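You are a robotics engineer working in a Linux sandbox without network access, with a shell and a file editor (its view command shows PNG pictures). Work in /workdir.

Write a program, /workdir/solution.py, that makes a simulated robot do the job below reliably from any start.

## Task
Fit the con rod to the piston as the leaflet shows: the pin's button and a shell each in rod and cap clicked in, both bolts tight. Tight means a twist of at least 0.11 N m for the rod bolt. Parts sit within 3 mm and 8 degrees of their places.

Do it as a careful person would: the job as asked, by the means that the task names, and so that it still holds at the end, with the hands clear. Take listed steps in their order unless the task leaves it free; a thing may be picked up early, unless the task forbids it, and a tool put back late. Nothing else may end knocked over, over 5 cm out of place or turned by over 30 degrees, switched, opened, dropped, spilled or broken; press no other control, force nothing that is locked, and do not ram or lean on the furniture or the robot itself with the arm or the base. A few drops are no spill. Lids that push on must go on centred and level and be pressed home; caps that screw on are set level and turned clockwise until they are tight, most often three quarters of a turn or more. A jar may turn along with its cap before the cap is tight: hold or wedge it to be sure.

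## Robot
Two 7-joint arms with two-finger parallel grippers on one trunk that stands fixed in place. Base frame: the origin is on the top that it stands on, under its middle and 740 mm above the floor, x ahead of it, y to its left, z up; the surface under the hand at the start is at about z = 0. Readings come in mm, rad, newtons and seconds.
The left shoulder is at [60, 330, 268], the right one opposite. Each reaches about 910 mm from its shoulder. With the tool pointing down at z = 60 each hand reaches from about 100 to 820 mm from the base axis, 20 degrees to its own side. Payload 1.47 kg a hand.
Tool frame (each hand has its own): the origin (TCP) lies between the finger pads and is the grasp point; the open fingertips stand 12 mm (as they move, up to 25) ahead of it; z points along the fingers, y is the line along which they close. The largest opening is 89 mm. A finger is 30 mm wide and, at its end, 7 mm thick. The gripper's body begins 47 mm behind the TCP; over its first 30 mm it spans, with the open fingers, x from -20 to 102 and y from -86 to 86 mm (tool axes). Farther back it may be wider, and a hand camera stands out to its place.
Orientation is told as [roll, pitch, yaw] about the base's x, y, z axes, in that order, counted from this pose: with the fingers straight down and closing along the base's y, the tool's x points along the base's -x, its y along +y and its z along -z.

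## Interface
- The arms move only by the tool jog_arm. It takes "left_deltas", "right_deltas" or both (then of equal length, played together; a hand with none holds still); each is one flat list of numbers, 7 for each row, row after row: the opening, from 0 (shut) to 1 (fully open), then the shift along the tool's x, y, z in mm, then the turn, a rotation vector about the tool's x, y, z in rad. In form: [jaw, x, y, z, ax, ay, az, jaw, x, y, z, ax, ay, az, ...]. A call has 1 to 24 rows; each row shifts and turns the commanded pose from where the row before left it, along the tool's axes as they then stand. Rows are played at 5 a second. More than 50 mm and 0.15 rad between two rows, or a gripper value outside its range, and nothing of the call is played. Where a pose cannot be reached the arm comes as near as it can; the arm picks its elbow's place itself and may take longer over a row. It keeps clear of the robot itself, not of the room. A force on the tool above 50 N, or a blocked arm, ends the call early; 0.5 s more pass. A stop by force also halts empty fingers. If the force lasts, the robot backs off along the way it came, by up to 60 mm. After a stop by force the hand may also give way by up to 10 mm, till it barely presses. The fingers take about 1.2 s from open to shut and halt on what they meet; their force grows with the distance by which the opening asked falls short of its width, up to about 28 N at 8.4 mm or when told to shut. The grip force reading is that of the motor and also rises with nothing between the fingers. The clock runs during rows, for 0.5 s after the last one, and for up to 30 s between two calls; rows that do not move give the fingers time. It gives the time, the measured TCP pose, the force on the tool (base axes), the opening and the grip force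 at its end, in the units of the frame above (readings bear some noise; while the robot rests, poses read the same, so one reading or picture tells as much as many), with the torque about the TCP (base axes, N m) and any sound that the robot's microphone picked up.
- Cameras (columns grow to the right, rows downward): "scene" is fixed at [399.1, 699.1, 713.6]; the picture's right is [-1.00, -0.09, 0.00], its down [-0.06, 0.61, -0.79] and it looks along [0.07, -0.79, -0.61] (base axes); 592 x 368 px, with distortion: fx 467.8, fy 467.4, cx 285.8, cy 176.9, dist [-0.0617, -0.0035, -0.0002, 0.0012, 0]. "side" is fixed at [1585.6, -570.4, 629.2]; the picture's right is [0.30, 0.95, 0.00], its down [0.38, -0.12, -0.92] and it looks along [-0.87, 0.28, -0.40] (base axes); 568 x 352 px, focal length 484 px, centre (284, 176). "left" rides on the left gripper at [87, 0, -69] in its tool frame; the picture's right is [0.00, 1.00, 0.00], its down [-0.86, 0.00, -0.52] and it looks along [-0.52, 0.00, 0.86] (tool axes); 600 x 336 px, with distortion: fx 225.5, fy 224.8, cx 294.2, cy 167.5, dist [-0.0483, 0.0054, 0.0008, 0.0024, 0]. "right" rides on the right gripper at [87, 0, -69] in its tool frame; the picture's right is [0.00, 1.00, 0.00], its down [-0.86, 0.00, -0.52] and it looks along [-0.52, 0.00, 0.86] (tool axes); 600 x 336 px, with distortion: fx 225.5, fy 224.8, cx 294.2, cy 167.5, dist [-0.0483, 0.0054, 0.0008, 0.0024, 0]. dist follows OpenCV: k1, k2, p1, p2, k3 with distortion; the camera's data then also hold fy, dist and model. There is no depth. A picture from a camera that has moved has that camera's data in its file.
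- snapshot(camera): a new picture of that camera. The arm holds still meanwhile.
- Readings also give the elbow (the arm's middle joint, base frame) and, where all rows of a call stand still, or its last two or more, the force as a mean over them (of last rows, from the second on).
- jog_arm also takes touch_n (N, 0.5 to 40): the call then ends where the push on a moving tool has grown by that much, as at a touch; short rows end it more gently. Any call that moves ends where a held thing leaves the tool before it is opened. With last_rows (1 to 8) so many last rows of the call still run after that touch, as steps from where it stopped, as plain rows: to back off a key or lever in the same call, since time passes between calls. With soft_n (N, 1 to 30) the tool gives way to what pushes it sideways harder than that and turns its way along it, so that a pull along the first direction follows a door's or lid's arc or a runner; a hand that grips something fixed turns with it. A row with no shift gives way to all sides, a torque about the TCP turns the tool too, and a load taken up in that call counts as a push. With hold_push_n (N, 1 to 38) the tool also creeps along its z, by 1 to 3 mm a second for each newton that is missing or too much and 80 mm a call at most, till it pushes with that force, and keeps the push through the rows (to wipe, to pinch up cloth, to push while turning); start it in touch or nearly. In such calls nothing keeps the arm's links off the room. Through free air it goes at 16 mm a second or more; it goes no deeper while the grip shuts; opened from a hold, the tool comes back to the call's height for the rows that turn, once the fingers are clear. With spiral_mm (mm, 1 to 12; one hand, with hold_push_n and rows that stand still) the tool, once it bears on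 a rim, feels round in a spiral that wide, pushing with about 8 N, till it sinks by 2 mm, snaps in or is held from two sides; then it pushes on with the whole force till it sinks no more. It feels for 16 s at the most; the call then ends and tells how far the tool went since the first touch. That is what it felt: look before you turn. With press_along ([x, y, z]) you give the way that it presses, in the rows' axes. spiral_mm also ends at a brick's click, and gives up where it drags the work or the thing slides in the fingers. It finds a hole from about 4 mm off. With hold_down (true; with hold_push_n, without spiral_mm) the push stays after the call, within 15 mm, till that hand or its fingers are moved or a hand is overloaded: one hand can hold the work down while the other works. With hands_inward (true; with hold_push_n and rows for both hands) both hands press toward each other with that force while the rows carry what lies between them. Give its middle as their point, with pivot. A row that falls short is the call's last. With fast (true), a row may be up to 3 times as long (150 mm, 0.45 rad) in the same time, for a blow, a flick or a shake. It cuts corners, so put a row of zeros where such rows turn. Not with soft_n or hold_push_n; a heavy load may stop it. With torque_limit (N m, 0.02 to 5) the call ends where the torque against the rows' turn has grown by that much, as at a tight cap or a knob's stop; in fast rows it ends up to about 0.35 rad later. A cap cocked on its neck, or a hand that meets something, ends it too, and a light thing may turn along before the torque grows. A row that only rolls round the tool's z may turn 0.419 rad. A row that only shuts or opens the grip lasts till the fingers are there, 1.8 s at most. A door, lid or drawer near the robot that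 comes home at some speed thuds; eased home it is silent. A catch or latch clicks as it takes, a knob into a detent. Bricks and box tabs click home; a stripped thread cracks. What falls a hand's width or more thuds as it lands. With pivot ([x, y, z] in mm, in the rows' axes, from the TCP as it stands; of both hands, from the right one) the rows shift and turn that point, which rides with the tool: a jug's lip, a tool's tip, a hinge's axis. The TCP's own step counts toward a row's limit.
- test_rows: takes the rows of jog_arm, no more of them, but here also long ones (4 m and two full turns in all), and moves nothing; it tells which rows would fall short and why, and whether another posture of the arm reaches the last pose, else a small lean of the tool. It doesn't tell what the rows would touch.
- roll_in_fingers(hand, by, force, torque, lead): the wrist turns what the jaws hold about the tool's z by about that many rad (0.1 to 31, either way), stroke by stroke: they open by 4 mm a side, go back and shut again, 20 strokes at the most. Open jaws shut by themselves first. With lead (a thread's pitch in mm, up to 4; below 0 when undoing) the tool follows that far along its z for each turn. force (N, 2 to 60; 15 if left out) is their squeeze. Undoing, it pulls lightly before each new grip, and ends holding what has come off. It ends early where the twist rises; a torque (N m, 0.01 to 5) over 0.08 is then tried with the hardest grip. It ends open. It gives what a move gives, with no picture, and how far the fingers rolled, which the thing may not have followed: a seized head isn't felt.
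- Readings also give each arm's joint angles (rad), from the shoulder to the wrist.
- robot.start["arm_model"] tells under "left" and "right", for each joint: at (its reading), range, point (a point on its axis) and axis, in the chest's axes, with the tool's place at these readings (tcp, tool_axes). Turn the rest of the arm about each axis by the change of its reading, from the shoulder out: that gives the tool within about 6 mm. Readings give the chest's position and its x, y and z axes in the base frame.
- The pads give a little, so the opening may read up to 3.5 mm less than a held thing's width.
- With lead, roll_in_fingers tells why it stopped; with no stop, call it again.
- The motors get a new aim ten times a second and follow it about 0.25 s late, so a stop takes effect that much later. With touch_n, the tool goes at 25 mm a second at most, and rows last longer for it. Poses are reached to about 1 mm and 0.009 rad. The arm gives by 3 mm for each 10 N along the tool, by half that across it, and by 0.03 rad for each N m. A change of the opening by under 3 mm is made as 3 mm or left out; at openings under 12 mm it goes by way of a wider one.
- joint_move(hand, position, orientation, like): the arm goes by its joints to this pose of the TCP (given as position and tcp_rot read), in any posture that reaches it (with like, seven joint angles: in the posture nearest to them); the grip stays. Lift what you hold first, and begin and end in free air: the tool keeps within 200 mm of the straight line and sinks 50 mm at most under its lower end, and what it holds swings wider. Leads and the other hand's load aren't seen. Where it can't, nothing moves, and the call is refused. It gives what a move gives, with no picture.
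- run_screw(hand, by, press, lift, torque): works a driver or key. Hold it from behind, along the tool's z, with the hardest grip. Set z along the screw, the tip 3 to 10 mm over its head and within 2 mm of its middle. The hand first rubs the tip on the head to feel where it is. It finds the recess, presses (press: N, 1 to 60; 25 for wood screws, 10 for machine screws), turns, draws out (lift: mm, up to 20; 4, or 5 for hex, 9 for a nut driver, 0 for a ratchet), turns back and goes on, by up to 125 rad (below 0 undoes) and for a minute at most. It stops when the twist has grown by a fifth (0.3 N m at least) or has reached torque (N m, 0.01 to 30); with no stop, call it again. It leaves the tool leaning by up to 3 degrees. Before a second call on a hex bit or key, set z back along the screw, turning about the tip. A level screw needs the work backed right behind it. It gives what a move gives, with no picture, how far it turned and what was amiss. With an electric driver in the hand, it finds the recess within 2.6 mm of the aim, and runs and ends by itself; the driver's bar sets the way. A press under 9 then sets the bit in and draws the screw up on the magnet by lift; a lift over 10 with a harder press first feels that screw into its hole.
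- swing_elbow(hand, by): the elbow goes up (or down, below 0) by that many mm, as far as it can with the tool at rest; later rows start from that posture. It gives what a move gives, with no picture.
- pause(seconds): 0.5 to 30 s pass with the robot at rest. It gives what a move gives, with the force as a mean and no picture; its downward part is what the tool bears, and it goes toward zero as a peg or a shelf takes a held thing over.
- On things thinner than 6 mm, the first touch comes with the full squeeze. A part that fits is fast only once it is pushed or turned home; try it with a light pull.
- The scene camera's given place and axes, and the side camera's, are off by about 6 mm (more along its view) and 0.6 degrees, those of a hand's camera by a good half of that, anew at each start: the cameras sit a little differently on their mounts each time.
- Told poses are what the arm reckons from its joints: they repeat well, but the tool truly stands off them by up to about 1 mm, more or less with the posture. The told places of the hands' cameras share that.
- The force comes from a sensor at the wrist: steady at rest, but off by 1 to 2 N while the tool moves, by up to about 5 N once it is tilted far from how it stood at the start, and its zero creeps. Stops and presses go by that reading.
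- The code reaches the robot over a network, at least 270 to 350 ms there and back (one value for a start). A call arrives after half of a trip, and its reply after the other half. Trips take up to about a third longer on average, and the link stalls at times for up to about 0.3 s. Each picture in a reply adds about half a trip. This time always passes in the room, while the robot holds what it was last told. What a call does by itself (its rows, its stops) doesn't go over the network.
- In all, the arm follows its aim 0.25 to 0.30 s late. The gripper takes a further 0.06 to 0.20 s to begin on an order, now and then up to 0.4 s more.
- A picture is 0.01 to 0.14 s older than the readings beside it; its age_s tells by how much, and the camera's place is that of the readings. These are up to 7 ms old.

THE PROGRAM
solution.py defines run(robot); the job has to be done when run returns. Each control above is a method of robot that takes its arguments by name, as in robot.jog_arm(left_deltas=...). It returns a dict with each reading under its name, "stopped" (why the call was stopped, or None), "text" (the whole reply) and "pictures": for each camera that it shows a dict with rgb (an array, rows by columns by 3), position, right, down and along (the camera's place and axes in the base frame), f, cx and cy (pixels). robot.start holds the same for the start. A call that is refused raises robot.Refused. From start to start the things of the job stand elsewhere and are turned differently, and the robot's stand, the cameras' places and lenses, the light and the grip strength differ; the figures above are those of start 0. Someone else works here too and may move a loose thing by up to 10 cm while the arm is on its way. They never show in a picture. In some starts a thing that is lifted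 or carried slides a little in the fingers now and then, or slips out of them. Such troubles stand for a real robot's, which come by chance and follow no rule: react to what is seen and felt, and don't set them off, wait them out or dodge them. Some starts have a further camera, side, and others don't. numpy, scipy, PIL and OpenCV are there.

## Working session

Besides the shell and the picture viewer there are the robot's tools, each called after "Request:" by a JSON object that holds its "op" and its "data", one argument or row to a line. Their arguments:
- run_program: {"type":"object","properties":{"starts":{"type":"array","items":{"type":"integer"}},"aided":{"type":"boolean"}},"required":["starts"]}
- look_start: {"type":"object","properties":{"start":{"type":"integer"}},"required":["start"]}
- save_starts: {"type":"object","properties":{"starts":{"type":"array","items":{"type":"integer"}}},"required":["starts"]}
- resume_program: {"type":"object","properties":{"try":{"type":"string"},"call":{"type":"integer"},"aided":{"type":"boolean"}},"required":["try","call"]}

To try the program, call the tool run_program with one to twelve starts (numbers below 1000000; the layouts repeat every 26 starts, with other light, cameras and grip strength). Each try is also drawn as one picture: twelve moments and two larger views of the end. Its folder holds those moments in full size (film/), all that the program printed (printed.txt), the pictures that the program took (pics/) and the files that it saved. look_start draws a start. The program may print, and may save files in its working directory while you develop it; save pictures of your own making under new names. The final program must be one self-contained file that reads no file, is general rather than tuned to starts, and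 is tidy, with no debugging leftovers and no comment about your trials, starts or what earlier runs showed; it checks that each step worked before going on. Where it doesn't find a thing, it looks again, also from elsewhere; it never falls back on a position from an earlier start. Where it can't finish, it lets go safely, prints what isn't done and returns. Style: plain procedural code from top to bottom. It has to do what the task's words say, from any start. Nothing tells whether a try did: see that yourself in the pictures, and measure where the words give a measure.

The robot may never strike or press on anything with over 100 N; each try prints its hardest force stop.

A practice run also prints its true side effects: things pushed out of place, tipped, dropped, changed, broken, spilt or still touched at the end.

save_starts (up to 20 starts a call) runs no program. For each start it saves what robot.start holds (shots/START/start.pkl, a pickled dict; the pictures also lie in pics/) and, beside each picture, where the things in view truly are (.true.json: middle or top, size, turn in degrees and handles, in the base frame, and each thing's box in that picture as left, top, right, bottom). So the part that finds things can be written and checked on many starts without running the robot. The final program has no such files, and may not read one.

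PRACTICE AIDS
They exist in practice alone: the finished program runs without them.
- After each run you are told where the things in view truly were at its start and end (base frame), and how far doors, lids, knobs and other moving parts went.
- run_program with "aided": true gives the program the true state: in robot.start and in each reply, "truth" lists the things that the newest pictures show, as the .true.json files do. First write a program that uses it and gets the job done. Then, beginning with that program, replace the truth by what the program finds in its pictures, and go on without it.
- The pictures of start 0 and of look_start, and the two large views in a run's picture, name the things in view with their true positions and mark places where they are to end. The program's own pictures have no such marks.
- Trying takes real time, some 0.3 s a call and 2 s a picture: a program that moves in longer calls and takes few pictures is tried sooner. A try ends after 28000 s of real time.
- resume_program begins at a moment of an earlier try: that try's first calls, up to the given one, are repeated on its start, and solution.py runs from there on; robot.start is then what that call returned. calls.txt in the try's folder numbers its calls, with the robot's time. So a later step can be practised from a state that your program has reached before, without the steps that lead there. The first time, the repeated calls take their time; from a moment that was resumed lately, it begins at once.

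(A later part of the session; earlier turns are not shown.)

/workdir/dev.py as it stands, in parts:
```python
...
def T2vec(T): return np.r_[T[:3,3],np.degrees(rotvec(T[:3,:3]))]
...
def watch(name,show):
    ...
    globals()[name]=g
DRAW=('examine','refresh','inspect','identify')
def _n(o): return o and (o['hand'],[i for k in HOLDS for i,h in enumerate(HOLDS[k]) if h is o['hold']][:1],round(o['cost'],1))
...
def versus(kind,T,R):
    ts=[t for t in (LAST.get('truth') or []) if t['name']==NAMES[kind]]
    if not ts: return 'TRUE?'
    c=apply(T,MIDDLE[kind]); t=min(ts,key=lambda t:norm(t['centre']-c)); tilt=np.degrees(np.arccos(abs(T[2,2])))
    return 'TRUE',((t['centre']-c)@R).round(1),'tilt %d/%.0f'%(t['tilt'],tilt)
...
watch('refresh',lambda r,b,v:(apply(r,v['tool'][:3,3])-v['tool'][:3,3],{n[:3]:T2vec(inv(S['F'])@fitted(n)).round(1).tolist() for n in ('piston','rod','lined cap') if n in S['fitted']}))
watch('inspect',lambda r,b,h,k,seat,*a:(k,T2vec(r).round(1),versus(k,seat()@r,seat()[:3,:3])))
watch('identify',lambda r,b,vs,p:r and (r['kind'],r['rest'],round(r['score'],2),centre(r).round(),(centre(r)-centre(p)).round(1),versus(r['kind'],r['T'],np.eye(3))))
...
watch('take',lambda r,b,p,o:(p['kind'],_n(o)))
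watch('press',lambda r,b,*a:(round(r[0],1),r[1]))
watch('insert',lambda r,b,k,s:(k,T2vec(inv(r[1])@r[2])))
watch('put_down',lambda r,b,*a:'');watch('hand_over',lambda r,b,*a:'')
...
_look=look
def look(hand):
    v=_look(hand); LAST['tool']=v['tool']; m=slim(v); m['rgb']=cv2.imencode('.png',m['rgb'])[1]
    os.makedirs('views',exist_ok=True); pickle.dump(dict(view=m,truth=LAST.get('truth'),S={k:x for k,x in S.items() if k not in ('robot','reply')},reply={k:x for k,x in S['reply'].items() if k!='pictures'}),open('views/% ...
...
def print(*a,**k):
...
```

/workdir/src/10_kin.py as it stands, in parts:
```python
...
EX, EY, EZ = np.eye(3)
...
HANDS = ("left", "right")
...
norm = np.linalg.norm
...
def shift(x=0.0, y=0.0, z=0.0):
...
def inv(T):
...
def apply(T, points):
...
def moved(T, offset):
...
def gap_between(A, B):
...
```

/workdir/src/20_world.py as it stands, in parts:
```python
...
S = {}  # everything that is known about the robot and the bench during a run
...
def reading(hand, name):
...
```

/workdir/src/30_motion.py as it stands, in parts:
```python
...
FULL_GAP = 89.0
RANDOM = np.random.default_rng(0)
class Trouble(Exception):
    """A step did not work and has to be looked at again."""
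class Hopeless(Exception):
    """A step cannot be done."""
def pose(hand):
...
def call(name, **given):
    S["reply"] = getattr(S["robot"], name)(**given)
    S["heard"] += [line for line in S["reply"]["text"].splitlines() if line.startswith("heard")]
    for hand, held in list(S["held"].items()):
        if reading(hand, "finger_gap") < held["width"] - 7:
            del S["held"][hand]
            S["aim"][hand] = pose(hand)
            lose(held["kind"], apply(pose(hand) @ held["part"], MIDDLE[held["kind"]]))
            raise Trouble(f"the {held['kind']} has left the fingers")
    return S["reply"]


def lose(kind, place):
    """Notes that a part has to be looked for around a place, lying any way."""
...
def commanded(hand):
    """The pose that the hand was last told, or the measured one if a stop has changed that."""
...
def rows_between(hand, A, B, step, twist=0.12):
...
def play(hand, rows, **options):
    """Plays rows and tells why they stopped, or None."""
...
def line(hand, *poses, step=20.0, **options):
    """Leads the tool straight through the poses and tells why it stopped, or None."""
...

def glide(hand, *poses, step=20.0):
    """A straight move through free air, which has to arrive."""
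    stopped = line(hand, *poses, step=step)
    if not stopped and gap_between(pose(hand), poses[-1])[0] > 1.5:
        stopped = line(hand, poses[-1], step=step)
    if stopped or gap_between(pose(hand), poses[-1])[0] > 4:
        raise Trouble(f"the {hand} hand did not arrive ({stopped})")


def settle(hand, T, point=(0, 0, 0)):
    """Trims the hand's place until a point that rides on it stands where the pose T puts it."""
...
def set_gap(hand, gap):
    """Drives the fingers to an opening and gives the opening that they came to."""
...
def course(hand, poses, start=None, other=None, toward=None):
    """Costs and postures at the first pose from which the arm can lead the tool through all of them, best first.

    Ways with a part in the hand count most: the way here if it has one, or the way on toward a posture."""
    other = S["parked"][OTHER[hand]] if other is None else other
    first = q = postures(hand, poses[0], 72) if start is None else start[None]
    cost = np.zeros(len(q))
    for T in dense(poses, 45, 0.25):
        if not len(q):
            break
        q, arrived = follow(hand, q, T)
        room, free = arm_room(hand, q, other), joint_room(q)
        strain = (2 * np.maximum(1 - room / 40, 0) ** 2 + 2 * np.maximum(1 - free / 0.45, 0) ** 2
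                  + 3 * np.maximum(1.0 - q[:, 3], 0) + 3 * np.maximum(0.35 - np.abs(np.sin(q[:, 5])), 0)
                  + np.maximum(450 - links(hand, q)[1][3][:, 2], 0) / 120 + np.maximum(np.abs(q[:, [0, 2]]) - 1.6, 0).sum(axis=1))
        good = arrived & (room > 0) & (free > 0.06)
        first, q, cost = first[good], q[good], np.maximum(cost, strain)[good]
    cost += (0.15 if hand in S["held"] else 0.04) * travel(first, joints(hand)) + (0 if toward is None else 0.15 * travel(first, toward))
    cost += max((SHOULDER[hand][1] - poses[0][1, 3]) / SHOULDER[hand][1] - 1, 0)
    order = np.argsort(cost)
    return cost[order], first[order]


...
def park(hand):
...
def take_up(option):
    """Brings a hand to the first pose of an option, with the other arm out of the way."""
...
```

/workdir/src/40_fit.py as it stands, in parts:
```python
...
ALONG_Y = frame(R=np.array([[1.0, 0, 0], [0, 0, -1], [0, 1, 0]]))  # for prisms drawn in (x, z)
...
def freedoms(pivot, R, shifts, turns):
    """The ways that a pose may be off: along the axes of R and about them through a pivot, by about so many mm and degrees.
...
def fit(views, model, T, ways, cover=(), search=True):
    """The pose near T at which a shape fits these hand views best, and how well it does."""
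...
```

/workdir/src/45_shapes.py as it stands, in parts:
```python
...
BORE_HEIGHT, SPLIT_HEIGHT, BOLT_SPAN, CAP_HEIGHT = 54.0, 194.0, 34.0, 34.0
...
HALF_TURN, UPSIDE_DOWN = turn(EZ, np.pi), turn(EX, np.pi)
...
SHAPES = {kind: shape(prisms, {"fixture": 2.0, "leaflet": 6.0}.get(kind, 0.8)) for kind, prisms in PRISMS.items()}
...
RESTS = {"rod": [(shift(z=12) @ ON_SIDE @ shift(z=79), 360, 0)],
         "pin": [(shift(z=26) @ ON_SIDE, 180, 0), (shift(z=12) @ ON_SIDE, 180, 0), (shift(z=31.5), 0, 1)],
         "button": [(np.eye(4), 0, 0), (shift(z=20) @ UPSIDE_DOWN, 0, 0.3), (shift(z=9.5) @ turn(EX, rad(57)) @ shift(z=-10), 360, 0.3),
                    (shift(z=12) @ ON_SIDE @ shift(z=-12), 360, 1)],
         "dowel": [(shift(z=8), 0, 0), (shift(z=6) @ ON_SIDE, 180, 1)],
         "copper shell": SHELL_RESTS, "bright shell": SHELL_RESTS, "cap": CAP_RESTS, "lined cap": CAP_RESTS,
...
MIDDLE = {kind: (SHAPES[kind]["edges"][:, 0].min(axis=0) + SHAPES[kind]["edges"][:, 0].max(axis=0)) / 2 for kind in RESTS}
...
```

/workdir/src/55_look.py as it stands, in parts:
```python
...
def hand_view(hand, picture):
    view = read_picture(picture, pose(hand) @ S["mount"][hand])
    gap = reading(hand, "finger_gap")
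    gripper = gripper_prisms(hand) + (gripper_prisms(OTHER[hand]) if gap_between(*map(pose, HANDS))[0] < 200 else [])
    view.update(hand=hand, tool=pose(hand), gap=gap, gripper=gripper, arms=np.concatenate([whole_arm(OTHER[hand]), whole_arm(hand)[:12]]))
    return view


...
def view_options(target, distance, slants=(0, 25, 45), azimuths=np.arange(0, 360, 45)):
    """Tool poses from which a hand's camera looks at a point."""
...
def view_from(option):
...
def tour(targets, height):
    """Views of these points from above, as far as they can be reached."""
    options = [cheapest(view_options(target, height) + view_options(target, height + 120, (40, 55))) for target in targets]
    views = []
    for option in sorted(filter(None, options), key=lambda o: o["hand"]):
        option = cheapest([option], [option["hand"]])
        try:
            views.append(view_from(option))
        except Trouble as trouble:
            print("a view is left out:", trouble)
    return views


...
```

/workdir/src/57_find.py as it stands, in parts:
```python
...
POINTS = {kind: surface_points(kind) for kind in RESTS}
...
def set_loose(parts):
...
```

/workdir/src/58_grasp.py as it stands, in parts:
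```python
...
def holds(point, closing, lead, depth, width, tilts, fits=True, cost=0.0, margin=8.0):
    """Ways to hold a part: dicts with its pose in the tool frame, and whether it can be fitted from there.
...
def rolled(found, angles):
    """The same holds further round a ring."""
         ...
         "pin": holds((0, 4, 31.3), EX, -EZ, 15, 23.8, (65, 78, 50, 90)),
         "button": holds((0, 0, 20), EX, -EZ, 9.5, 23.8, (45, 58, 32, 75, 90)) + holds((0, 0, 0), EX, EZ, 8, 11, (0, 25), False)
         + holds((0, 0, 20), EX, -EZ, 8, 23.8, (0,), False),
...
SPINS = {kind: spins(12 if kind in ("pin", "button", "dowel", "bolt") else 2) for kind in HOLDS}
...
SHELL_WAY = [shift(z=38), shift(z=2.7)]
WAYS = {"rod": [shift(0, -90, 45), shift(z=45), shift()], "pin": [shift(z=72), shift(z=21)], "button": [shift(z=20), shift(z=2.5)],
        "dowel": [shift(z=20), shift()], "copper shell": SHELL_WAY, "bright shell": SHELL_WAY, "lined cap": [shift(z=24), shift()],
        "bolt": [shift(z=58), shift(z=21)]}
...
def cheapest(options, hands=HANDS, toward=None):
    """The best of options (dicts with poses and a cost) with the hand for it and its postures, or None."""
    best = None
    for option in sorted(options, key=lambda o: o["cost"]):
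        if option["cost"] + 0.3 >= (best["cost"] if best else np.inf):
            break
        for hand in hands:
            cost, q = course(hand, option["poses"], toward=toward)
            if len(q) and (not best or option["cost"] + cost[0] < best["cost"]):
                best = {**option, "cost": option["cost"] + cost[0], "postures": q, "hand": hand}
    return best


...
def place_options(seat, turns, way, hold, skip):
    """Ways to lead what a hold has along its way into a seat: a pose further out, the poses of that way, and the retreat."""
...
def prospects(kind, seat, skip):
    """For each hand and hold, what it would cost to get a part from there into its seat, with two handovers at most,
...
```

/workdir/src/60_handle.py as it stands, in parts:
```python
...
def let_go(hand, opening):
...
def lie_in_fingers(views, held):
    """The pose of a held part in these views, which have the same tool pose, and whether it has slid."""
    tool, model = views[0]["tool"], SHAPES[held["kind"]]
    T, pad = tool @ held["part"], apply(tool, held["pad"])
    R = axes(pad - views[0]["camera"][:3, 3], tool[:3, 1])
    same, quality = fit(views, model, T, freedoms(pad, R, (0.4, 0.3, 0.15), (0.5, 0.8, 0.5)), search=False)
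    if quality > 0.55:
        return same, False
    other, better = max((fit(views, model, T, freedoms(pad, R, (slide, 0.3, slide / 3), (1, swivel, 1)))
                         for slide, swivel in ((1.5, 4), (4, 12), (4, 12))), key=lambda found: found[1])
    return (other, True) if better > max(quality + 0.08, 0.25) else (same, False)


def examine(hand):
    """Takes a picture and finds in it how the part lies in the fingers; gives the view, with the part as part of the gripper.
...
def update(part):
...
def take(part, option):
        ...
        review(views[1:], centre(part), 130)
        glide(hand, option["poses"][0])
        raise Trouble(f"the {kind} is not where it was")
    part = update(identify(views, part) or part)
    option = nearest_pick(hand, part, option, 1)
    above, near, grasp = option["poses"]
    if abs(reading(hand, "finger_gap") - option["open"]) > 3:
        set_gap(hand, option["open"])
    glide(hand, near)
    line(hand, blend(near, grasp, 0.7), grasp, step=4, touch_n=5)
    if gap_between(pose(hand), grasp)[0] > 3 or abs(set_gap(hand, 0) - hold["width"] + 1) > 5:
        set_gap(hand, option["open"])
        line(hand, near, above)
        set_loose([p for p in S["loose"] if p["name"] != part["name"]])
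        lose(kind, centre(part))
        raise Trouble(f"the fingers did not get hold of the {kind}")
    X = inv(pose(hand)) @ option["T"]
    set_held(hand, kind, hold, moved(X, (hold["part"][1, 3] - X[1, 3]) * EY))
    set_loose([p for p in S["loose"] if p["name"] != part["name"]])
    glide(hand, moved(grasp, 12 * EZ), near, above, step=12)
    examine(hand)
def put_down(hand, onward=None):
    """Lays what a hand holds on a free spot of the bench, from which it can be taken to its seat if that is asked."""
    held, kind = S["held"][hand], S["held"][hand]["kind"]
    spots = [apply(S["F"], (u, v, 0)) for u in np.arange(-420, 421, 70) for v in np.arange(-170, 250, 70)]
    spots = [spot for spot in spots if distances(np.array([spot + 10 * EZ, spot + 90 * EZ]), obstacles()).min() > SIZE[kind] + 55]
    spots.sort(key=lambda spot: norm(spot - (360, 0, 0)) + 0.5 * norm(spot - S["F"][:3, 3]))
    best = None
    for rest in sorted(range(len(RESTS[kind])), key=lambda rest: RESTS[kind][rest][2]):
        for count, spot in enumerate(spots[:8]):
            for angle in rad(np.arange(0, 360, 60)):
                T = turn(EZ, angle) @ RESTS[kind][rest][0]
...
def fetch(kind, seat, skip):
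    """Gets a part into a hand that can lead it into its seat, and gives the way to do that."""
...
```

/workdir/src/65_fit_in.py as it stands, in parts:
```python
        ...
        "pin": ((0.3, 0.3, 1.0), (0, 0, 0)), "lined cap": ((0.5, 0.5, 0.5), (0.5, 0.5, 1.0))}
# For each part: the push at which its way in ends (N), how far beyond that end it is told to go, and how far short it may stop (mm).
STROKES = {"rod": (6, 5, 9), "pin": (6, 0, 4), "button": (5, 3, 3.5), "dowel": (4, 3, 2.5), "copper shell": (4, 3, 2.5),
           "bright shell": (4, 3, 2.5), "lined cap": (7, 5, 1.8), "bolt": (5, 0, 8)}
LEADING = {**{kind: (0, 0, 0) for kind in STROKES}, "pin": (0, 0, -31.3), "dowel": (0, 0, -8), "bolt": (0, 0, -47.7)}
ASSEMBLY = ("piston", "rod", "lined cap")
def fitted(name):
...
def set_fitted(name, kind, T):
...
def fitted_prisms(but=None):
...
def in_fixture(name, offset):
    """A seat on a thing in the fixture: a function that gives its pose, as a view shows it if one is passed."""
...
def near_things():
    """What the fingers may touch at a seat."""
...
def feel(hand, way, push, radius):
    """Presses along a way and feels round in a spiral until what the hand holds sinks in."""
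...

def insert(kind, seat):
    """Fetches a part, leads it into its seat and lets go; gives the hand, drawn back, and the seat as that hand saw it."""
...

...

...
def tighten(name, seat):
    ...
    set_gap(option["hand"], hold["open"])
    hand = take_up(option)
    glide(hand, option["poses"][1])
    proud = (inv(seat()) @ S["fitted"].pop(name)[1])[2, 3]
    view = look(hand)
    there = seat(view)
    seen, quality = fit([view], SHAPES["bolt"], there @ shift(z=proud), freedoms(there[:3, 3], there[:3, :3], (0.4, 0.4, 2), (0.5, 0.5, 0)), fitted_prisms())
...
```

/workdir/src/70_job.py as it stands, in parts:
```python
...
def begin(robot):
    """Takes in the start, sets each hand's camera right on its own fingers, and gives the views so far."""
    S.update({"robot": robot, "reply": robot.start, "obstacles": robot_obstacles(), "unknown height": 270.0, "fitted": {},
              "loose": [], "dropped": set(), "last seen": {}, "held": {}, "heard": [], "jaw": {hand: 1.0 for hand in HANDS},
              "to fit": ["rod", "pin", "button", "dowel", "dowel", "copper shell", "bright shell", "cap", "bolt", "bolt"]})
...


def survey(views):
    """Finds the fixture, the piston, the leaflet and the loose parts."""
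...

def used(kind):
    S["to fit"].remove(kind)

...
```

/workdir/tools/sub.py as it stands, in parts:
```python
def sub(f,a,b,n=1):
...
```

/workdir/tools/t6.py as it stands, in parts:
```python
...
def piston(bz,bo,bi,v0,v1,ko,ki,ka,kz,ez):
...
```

```bash
cd /workdir
python3 - <<'E'
import sys; sys.path.insert(0,'tools')
from sub import sub
# motion
sub('30_motion.py','''def glide(hand, *poses, step=20.0):
    """A straight move through free air, which has to arrive."""
    stopped = line(hand, *poses, step=step)
    if not stopped and gap_between(pose(hand), poses[-1])[0] > 1.5:
        stopped = line(hand, poses[-1], step=step)
''','''def glide(hand, *poses, step=20.0, **options):
    """A straight move through free air, which has to arrive."""
    stopped = line(hand, *poses, step=step, **options)
    if not stopped and gap_between(pose(hand), poses[-1])[0] > 1.5:
        stopped = line(hand, poses[-1], step=step, **options)
''')
sub('30_motion.py','''            del S["held"][hand]
            S["aim"][hand] = pose(hand)
            lose(held["kind"], apply(pose(hand) @ held["part"], MIDDLE[held["kind"]]))
''','''            del S["held"][hand]
            S["aim"][hand] = pose(hand)
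            lose(held["kind"], apply(pose(hand) @ held["part"], MIDDLE[held["kind"]]))
            rest(1.0)
''')
sub('30_motion.py','''        good = arrived & (room > 0) & (free > 0.06)
''','''        good = arrived & (room > 0) & (free > 0.1) if start is None else arrived & (room > -12) & (free > 0.02)
''')
sub('30_motion.py','''    Ways with a part in the hand count most: the way here if it has one, or the way on toward a posture."""''',
'''    Ways with a part in the hand count most: the way here if it has one, or the way on toward a posture.
    From a given start, the arm may use up some of its margins."""''')
# look
sub('55_look.py','''    view.update(hand=hand, tool=pose(hand), gap=gap, gripper=gripper,''','''    view.update(hand=hand, tool=pose(hand), gap=gap, gripper=gripper,''')
sub('55_look.py','''    hand = take_up(option)
    if reading(hand, "finger_gap") < FULL_GAP - 4:
''','''    hand = take_up(option)
    if hand in S["held"]:
        return examine(hand)
    if reading(hand, "finger_gap") < FULL_GAP - 4:
''')
sub('55_look.py','''    options = [cheapest(view_options(target, height) + view_options(target, height + 120, (40, 55))) for target in targets]
''','''    hands = list(S["held"]) or HANDS
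    options = [cheapest(view_options(target, height) + view_options(target, height + 120, (40, 55)), hands) for target in targets]
''')
sub('55_look.py','''        option = cheapest([option], [option["hand"]])
        try:
            views.append(view_from(option))''','''        try:
            views.append(view_from(cheapest([option], [option["hand"]]) or option))''')
# grasp
sub('58_grasp.py','holds((0, 0, 20), EX, -EZ, 9.5, 23.8, (45, 58, 32, 75, 90))','holds((0, 0, 20), EX, -EZ, 6.8, 23.8, (45, 58, 32, 75, 90))')
sub('58_grasp.py','"button": [shift(z=20), shift(z=2.5)]','"button": [shift(z=20), shift(z=0.5)]')
sub('58_grasp.py','''    """The best of options (dicts with poses and a cost) with the hand for it and its postures, or None."""
    best = None
    for option in sorted(options, key=lambda o: o["cost"]):
''','''    """The best of options (dicts with poses and a cost) with the hand for it and its postures, or None.

    The more often a step has failed, the more chance has a say, so that it is not tried the same way again."""
    best = None
    options = [{**option, "cost": option["cost"] + RANDOM.uniform(0, 0.6 * max(S["failures"] - 1, 0))} for option in options]
    for option in sorted(options, key=lambda o: o["cost"]):
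''')
# handle
sub('60_handle.py','''    other, better = max((fit(views, model, T, freedoms(pad, R, (slide, 0.3, slide / 3), (1, swivel, 1)))
                         for slide, swivel in ((1.5, 4), (4, 12), (4, 12))), key=lambda found: found[1])
''','''    depth = 1.0 if held["kind"] in ("rod", "cap", "lined cap", "copper shell", "bright shell") else 0.25
    other, better = max((fit(views, model, T, freedoms(pad, R, (slide, 0.3, slide * depth), (0.7, 2, 0.7))) for slide in (1.5, 4, 4)), key=lambda found: found[1])
''')
sub('60_handle.py','''    for rest in sorted(range(len(RESTS[kind])), key=lambda rest: RESTS[kind][rest][2]):
''','''    rests = [rest for rest, (lying, _, _) in enumerate(RESTS[kind]) if apply(lying, POINTS[kind])[:, 2].min() < 3]
    for rest in sorted(rests, key=lambda rest: RESTS[kind][rest][2]):
''')
sub('60_handle.py','''    glide(hand, near)
    line(hand, moved(grasp, -1.0 * EZ), step=4, touch_n=4)
    let_go(hand, option["open"])
    glide(hand, near, above)
''','''    line(hand, near, moved(grasp, -4 * EZ), step=4, touch_n=4)
    let_go(hand, option["open"])
    glide(hand, moved(pose(hand), near[:3, 3] - grasp[:3, 3]), above)
''')
s=open('src/65_fit_in.py').read()
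a=s.index('# For each part: the push'); b=s.index('LEADING =')
s=s[:a]+'''# For each part: the push at which its way in ends (N), how far beyond that end it is told to go, and how far short it may stop (mm).
STROKES = {"rod": (6, 5, 9), "pin": (6, 0, 4), "button": (5, 3, 5.5), "dowel": (4, 3, 2.5), "copper shell": (4, 3, 2.5),
           "bright shell": (4, 3, 2.5), "lined cap": (7, 5, 2.5), "bolt": (5, 0, 8)}
'''+s[b:]
a=s.index('def insert(')
s=s[:a]+'''def snapped():
    return any("snap" in sound or "click" in sound for sound in S["heard"])


def lead_in(hand, kind, seat, spin):
    """Aims what a hand holds at its seat and leads it in; tells whether it went in, or else draws it back."""
    way, (push, beyond, slack) = WAYS[kind], STROKES[kind]
    there = seat()

    def tool_at(station):
        return there @ spin @ station @ inv(S["held"][hand]["part"])

    def short():
        return (inv(there) @ pose(hand) @ S["held"][hand]["part"])[2, 3] - way[-1][2, 3]

    for attempt in range(3):
        for _ in range(3):
            glide(hand, tool_at(way[0]), step=12, touch_n=12)
            there = seat(examine(hand))
            if np.all(np.less(gap_between(pose(hand), tool_at(way[0])), (3, 0.06))):
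                break
        glide(hand, tool_at(way[0]))
        if len(way) > 2 and line(hand, tool_at(way[1]), step=8, touch_n=6):
            continue
        settle(hand, tool_at(way[-2]), apply(S["held"][hand]["part"], LEADING[kind]))
        play(hand, rows_between(hand, tool_at(way[-2]), tool_at(shift(z=-beyond) @ way[-1]), 3), touch_n=push)
        if short() > slack and kind != "rod":
            feel(hand, -there[:3, 2], push + 2, 2.5 + attempt)
        for firm in (12, 17) if kind == "button" and short() <= slack else ():
            if not snapped():
                line(hand, moved(pose(hand), -(firm + 6) * there[:3, 2]), step=2, touch_n=firm)
        if short() <= slack:
            return True
        glide(hand, moved(commanded(hand), (way[-2][2, 3] - way[-1][2, 3] - short() + 6) * there[:3, 2]), step=6)
    glide(hand, tool_at(way[0]), step=12)
    return False


def insert(kind, seat):
    """Fetches a part, leads it into its seat and lets go; gives the hand, drawn back, and where the part was left.

    A part that will not go in is put down, to be taken anew. One that slips out at its seat may have fallen into it."""
    option = fetch(kind, seat(), near_things())
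    hand, S["heard"] = take_up(option), []
    try:
        went_in = lead_in(hand, kind, seat, option["turn"])
    except Trouble:
        if hand in S["held"]:
            raise
        went_in = True
    if not went_in:
        glide(hand, option["poses"][0], step=12)
        put_down(hand, prospects(kind, seat(), near_things()))
        raise Trouble(f"the {kind} did not go into its seat")
    left_at = pose(hand) @ S["held"][hand]["part"] if hand in S["held"] else seat() @ option["turn"] @ WAYS[kind][-1]
    let_go(hand, option["hold"]["open"])
    glide(hand, pose(hand) @ shift(z=-55), step=12)
    S["to fit"].remove(kind)
    return hand, left_at


def missing(kind, seat):
    """Notes that a part is not in its seat after all, and gives the trouble to raise."""
    S["to fit"].append(kind)
    lose(kind, seat()[:3, 3])
    return Trouble(f"the {kind} is not in its seat")


def insert_and_look(kind, seat, spread):
    """Inserts a large part, looks whether it is in its seat, and notes where it stands."""
    hand, T = insert(kind, seat)
    view = look(hand)
    there = seat(view)
    seen, quality = fit([view], SHAPES[kind], T, freedoms(apply(T, MIDDLE[kind]), there[:3, :3], *spread), fitted_prisms())
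    if quality < 0.2:
        raise missing(kind, seat)
    T = inv(there) @ seen
    set_fitted(kind, kind, seat() @ (T if T[0, 0] > 0 else T @ HALF_TURN))
    if norm(T[:3, 3]) > 5:
        raise Hopeless(f"the {kind} does not sit right")


def fingertips(point, tilts=(0,), closing=EX):
    """Ways to set shut fingers on a point of a part."""
    return holds(point, closing, -EZ, 0, 0, tilts, margin=0)


def press(kind, seat, tips, start, push):
    """Presses shut fingertips on a part along its seat's axis, from so far out; tells how far short of its place it then is."""
    way, touched = [shift(z=start), shift()], [*near_things(), *S["fitted"]]
    option = cheapest([{**o, "cost": o["cost"] + hold["cost"]} for hold in tips for o in place_options(seat(), SPINS[kind], way, hold, touched)])
    if not option:
        raise Hopeless(f"no hand gets to the {kind} to press it")
    set_gap(option["hand"], 0)
    hand, first = take_up(option), option["poses"][0]
    there = seat(look(hand))
    aim, end = (there @ option["turn"] @ station @ inv(option["hold"]["part"]) for station in way)
    glide(hand, aim, step=12, touch_n=12)
    settle(hand, aim)
    rows = rows_between(hand, aim, moved(end, -(push + 3) * there[:3, 2]), 3)
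    if not play(hand, rows[:int(start / 3) - 2], touch_n=push):
        play(hand, rows[int(start / 3) - 2:], touch_n=push)
    short = (pose(hand)[:3, 3] - end[:3, 3]) @ there[:3, 2]
    glide(hand, aim, first, step=10)
    if short < -4:
        raise missing(kind, seat)
    return short


def click_home(kind, seat, tips, push):
    """Presses a part, more firmly each time, until it has been heard to snap in and stands home."""
    for extra in (0, 3, 6):
        short = press(kind, seat, tips, 14, push + extra)
        if snapped() and short < 3:
            return
    if short > 1.2:
        raise Hopeless(f"the {kind} did not click in")


def tighten(name, seat):
    """Turns a bolt down by its head, and tells whether the twist rose to what is asked."""
    hold = holds((0, 0, 13.8), EX, -EZ, 11, 15, (0,), margin=6)[0]
    option = cheapest(place_options(seat(), SPINS["bolt"], [shift(z=45), shift()], hold, [*ASSEMBLY, name]))
    if not option:
        raise Hopeless(f"no hand gets to the {name}")
    set_gap(option["hand"], hold["open"])
    hand = take_up(option)
    glide(hand, option["poses"][1])
    there = seat(look(hand))
    proud = (inv(seat()) @ fitted(name))[2, 3]
    grasp = there @ option["turn"] @ inv(hold["part"])
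    glide(hand, moved(grasp, (proud + 22) * EZ))
    settle(hand, moved(grasp, (proud + 22) * EZ))
    for _ in range(5):
        line(hand, moved(grasp, proud * EZ), step=3, touch_n=5)
        reply = call("roll_in_fingers", hand=hand, by=20, force=15, torque=0.16, lead=1.25)
        S["aim"][hand], S["jaw"][hand] = pose(hand), reading(hand, "finger_gap") / FULL_GAP
        tight = "rose to the torque" in (reply["stopped"] or "")
        set_gap(hand, hold["open"])
        if tight:
            break
        proud = max(proud - 3.2, 0)
    glide(hand, moved(pose(hand), 50 * EZ), step=12)
    return tight
'''
open('src/65_fit_in.py','w').write(s)
s=open('src/70_job.py').read()
s=s.replace('''"held": {}, "heard": [],''','''"held": {}, "heard": [], "failures": 0, "left": {},''')
a=s.index('def used(')
s=s[:a]+'''def inserted(name, kind, seat):
    """Inserts a part unless an earlier try has, and gives how far out of its seat it was left."""
    if name not in S["left"] or S["to fit"].count(kind) > S["left"][name][1]:
        left_at = insert(kind, seat)[1]
        S["left"][name] = (inv(seat()) @ left_at)[2, 3], S["to fit"].count(kind)
    return S["left"][name][0]


def fit_rod():
    insert_and_look("rod", in_fixture("fixture", shift(z=SPLIT_HEIGHT)), ((0.7, 1, 1), (0.7, 0.7, 1.5)))


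def fit_pin():
    seat = in_fixture("piston", shift(z=BORE_HEIGHT) @ ALONG_Y)
    proud = inserted("pin", "pin", seat)
    for push in (8, 12, 16):
        proud = press("pin", seat, fingertips((0, 7.5, 31.3), (45, 60, 32, 75, 88)), proud + 8, push)
        if proud < 3:
            return set_fitted("pin", "pin", seat())
    raise Hopeless("the pin does not go home")


def fit_button():
    seat = in_fixture("piston", shift(0, -21.3, BORE_HEIGHT) @ ALONG_Y)
    inserted("button", "button", seat)
    click_home("button", seat, fingertips((0, 0, 20), (45, 60, 32, 75, 88)), 5 if snapped() else 12)
    set_fitted("button", "button", seat())


def fit_dowel(side):
    name, seat = f"dowel {side}", in_fixture("rod", shift(side * BOLT_SPAN, 0, 2))
    inserted(name, "dowel", seat)
    if all(press("dowel", seat, fingertips((0, 0, 8)), 14, push) > 2.5 for push in (4, 10)):
        raise Hopeless("a dowel does not go down into its seat")
    set_fitted(name, "dowel", seat())


def fit_shell(kind, seat):
    inserted(kind, kind, seat)
    click_home(kind, seat, rolled(fingertips((0, 0, -16.6), closing=EY), (0, 12, -12)), 30)


def fit_copper_shell():
    fit_shell("copper shell", in_fixture("rod", np.eye(4)))
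    set_fitted("copper shell", "copper shell", fitted("rod"))


def fit_bright_shell():
    fit_shell("bright shell", in_cap)
    S["to fit"][S["to fit"].index("cap")] = "lined cap"
    set_loose([{**part, "kind": "lined cap"} if part["kind"] == "cap" else part for part in S["loose"]])


def fit_cap():
    insert_and_look("lined cap", in_fixture("rod", np.eye(4)), ((0.7, 0.7, 1), (1.5, 1.5, 1.5)))


def bolt_seat(side):
    return in_fixture("lined cap", shift(side * BOLT_SPAN, 0, CAP_HEIGHT))


def set_bolt(side):
    """Puts a bolt into its hole if it is not there, and feels how far it stands out."""
    name, seat = f"bolt {side}", bolt_seat(side)
    start = (inv(seat()) @ S["fitted"].pop(name)[1])[2, 3] if name in S["fitted"] else inserted(name, "bolt", seat)
    proud = press("bolt", seat, fingertips((0, 0, 13.8)), start + 9, 4)
    set_fitted(name, "bolt", seat() @ shift(z=max(proud, 0)))
    return proud


def tighten_bolt(side):
    if f"bolt {side}" not in S["fitted"]:
        set_bolt(side)
    tight = tighten(f"bolt {side}", bolt_seat(side))
    if set_bolt(side) > 2 or not tight:
        raise Trouble("the bolt is not tight yet")


STEPS = [("the rod in the piston", fit_rod), ("the pin", fit_pin), ("the pin's button", fit_button),
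         ("the first dowel", fit_dowel, -1), ("the second dowel", fit_dowel, 1), ("the shell in the rod", fit_copper_shell),
         ("the shell in the cap", fit_bright_shell), ("the cap on the rod", fit_cap), ("the first bolt", set_bolt, -1),
         ("the second bolt", set_bolt, 1), ("tightening the first bolt", tighten_bolt, -1), ("tightening the second bolt", tighten_bolt, 1)]


def do_step(name, step, *given):
    for failures in range(12):
        S["failures"] = failures
        try:
            return step(*given)
        except Trouble as trouble:
            print(f"{name}: {trouble}; trying again")
    raise Hopeless("it failed too often")


def clear_hands():
    """Puts down what is still held and takes the hands away from the work."""
    for hand in sorted(HANDS, key=lambda hand: hand not in S["held"]):
        for _ in range(3):
            try:
                if hand in S["held"]:
                    put_down(hand)
                park(hand)
                break
            except (Trouble, Hopeless) as trouble:
                print(f"clearing the {hand} hand: {trouble}")


def run(robot):
    done = 0
    try:
        survey(begin(robot))
        for step in STEPS:
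            do_step(*step)
            done += 1
        print("The rod is fitted to the piston.")
    except (Trouble, Hopeless) as trouble:
        print(f"Stopped: {trouble}. Not done:", ", ".join(step[0] for step in STEPS[done:]))
    if "parking" in S:
        clear_hands()
'''
open('src/70_job.py','w').write(s)
s=open('dev.py').read()
s=s.replace("watch('inspect',lambda r,b,h,k,seat,*a:(k,T2vec(r).round(1),versus(k,seat()@r,seat()[:3,:3])))","watch('insert_and_look',lambda r,b,k,seat,*a:(k,T2vec(inv(seat())@fitted(k)).round(1),versus(k,fitted(k),seat()[:3,:3])))")
s=s.replace("DRAW=('examine','refresh','inspect','identify')","DRAW=('examine','refresh','insert_and_look','identify')")
s=s.replace("watch('press',lambda r,b,*a:(round(r[0],1),r[1]))","watch('press',lambda r,b,k,*a:(k,round(r,1)))")
s=s.replace("watch('insert',lambda r,b,k,s:(k,T2vec(inv(r[1])@r[2])))","watch('insert',lambda r,b,k,s:(k,(inv(s())@r[1])[:3,3].round(1)))")
s=s.replace("np.arccos(abs(T[2,2]))","np.arccos(min(abs(T[2,2]),1))")
s=s.replace("""v=_look(hand); LAST['tool']=v['tool'];""","""v=_look(hand); LAST['tool']=v['tool']; LAST['tools']=LAST.get('tools',[])[-3:]+[v['tool']];""")
open('dev.py','w').write(s)
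E
sh b.sh
```

```text
(no output)
```

```bash
cd /workdir && ls && wc -l src/*.py && cat b.sh && cat tools/lg.sh && ls runs 2>/dev/null | tail -5
```

```text
b.sh
base.py
cal
dev.py
exp.py
exp_jm.py
exp_lib.py
pics
runs
shots
solution.py
src
start0
tools
v
   168 src/10_kin.py
   150 src/20_world.py
   269 src/30_motion.py
   260 src/40_fit.py
    87 src/45_shapes.py
   143 src/55_look.py
   220 src/57_find.py
   174 src/58_grasp.py
   219 src/60_handle.py
   219 src/65_fit_in.py
   172 src/70_job.py
  2081 total
# sh b.sh [RUN_FOLDER FIRST_STEP LAST_STEP]: dev build, optionally resuming with the saved state of that step
cd /workdir; cat src/[1-7]*.py dev.py > solution.py
if [ -n "$1" ]; then python3 - "$@" <<'P'
import sys,pickle,re
d,i,j=sys.argv[1],int(sys.argv[2]),int(sys.argv[3])
st=pickle.dumps(pickle.load(open(f'runs/{d}/step{i}.pkl','rb'))['S']).hex()
open('solution.py','a').write(f"RESUME={(d,i,j)!r}\nSTATE={st!r}\n")
print([l for l in open(f'runs/{d}/log.txt') if l.startswith(f'===== {i} ')])
P
fi
python3 -m pyflakes solution.py 2>/dev/null | head
# lg.sh RUN [from step] [to step]: the notes of a log without the plain moves
f=$(ls -d /workdir/runs/$1* | head -1)/log.txt
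awk -v a="${2:-0}" -v b="${3:-99}" '/^===== [0-9]/{s=$2+0;on=(s>=a&&s<=b)} on||(a<0)' $f | grep -E "#|=====|!!!|stopped|heard|went since|Error|roll${X:+|$X}" | grep -v -E "# (review|take${N:+|$N})|REFUSED" | sed -E 's/stopped in row/row/; s/right hand: |left hand: //; s/ pis:.*\] \[/ [/; s/jog_a //; s/ +/ /g; s/\. / /g' | cut -c1-${W:-150}
026_start15
026_start21
026_start9
027_start21
027_start9
```

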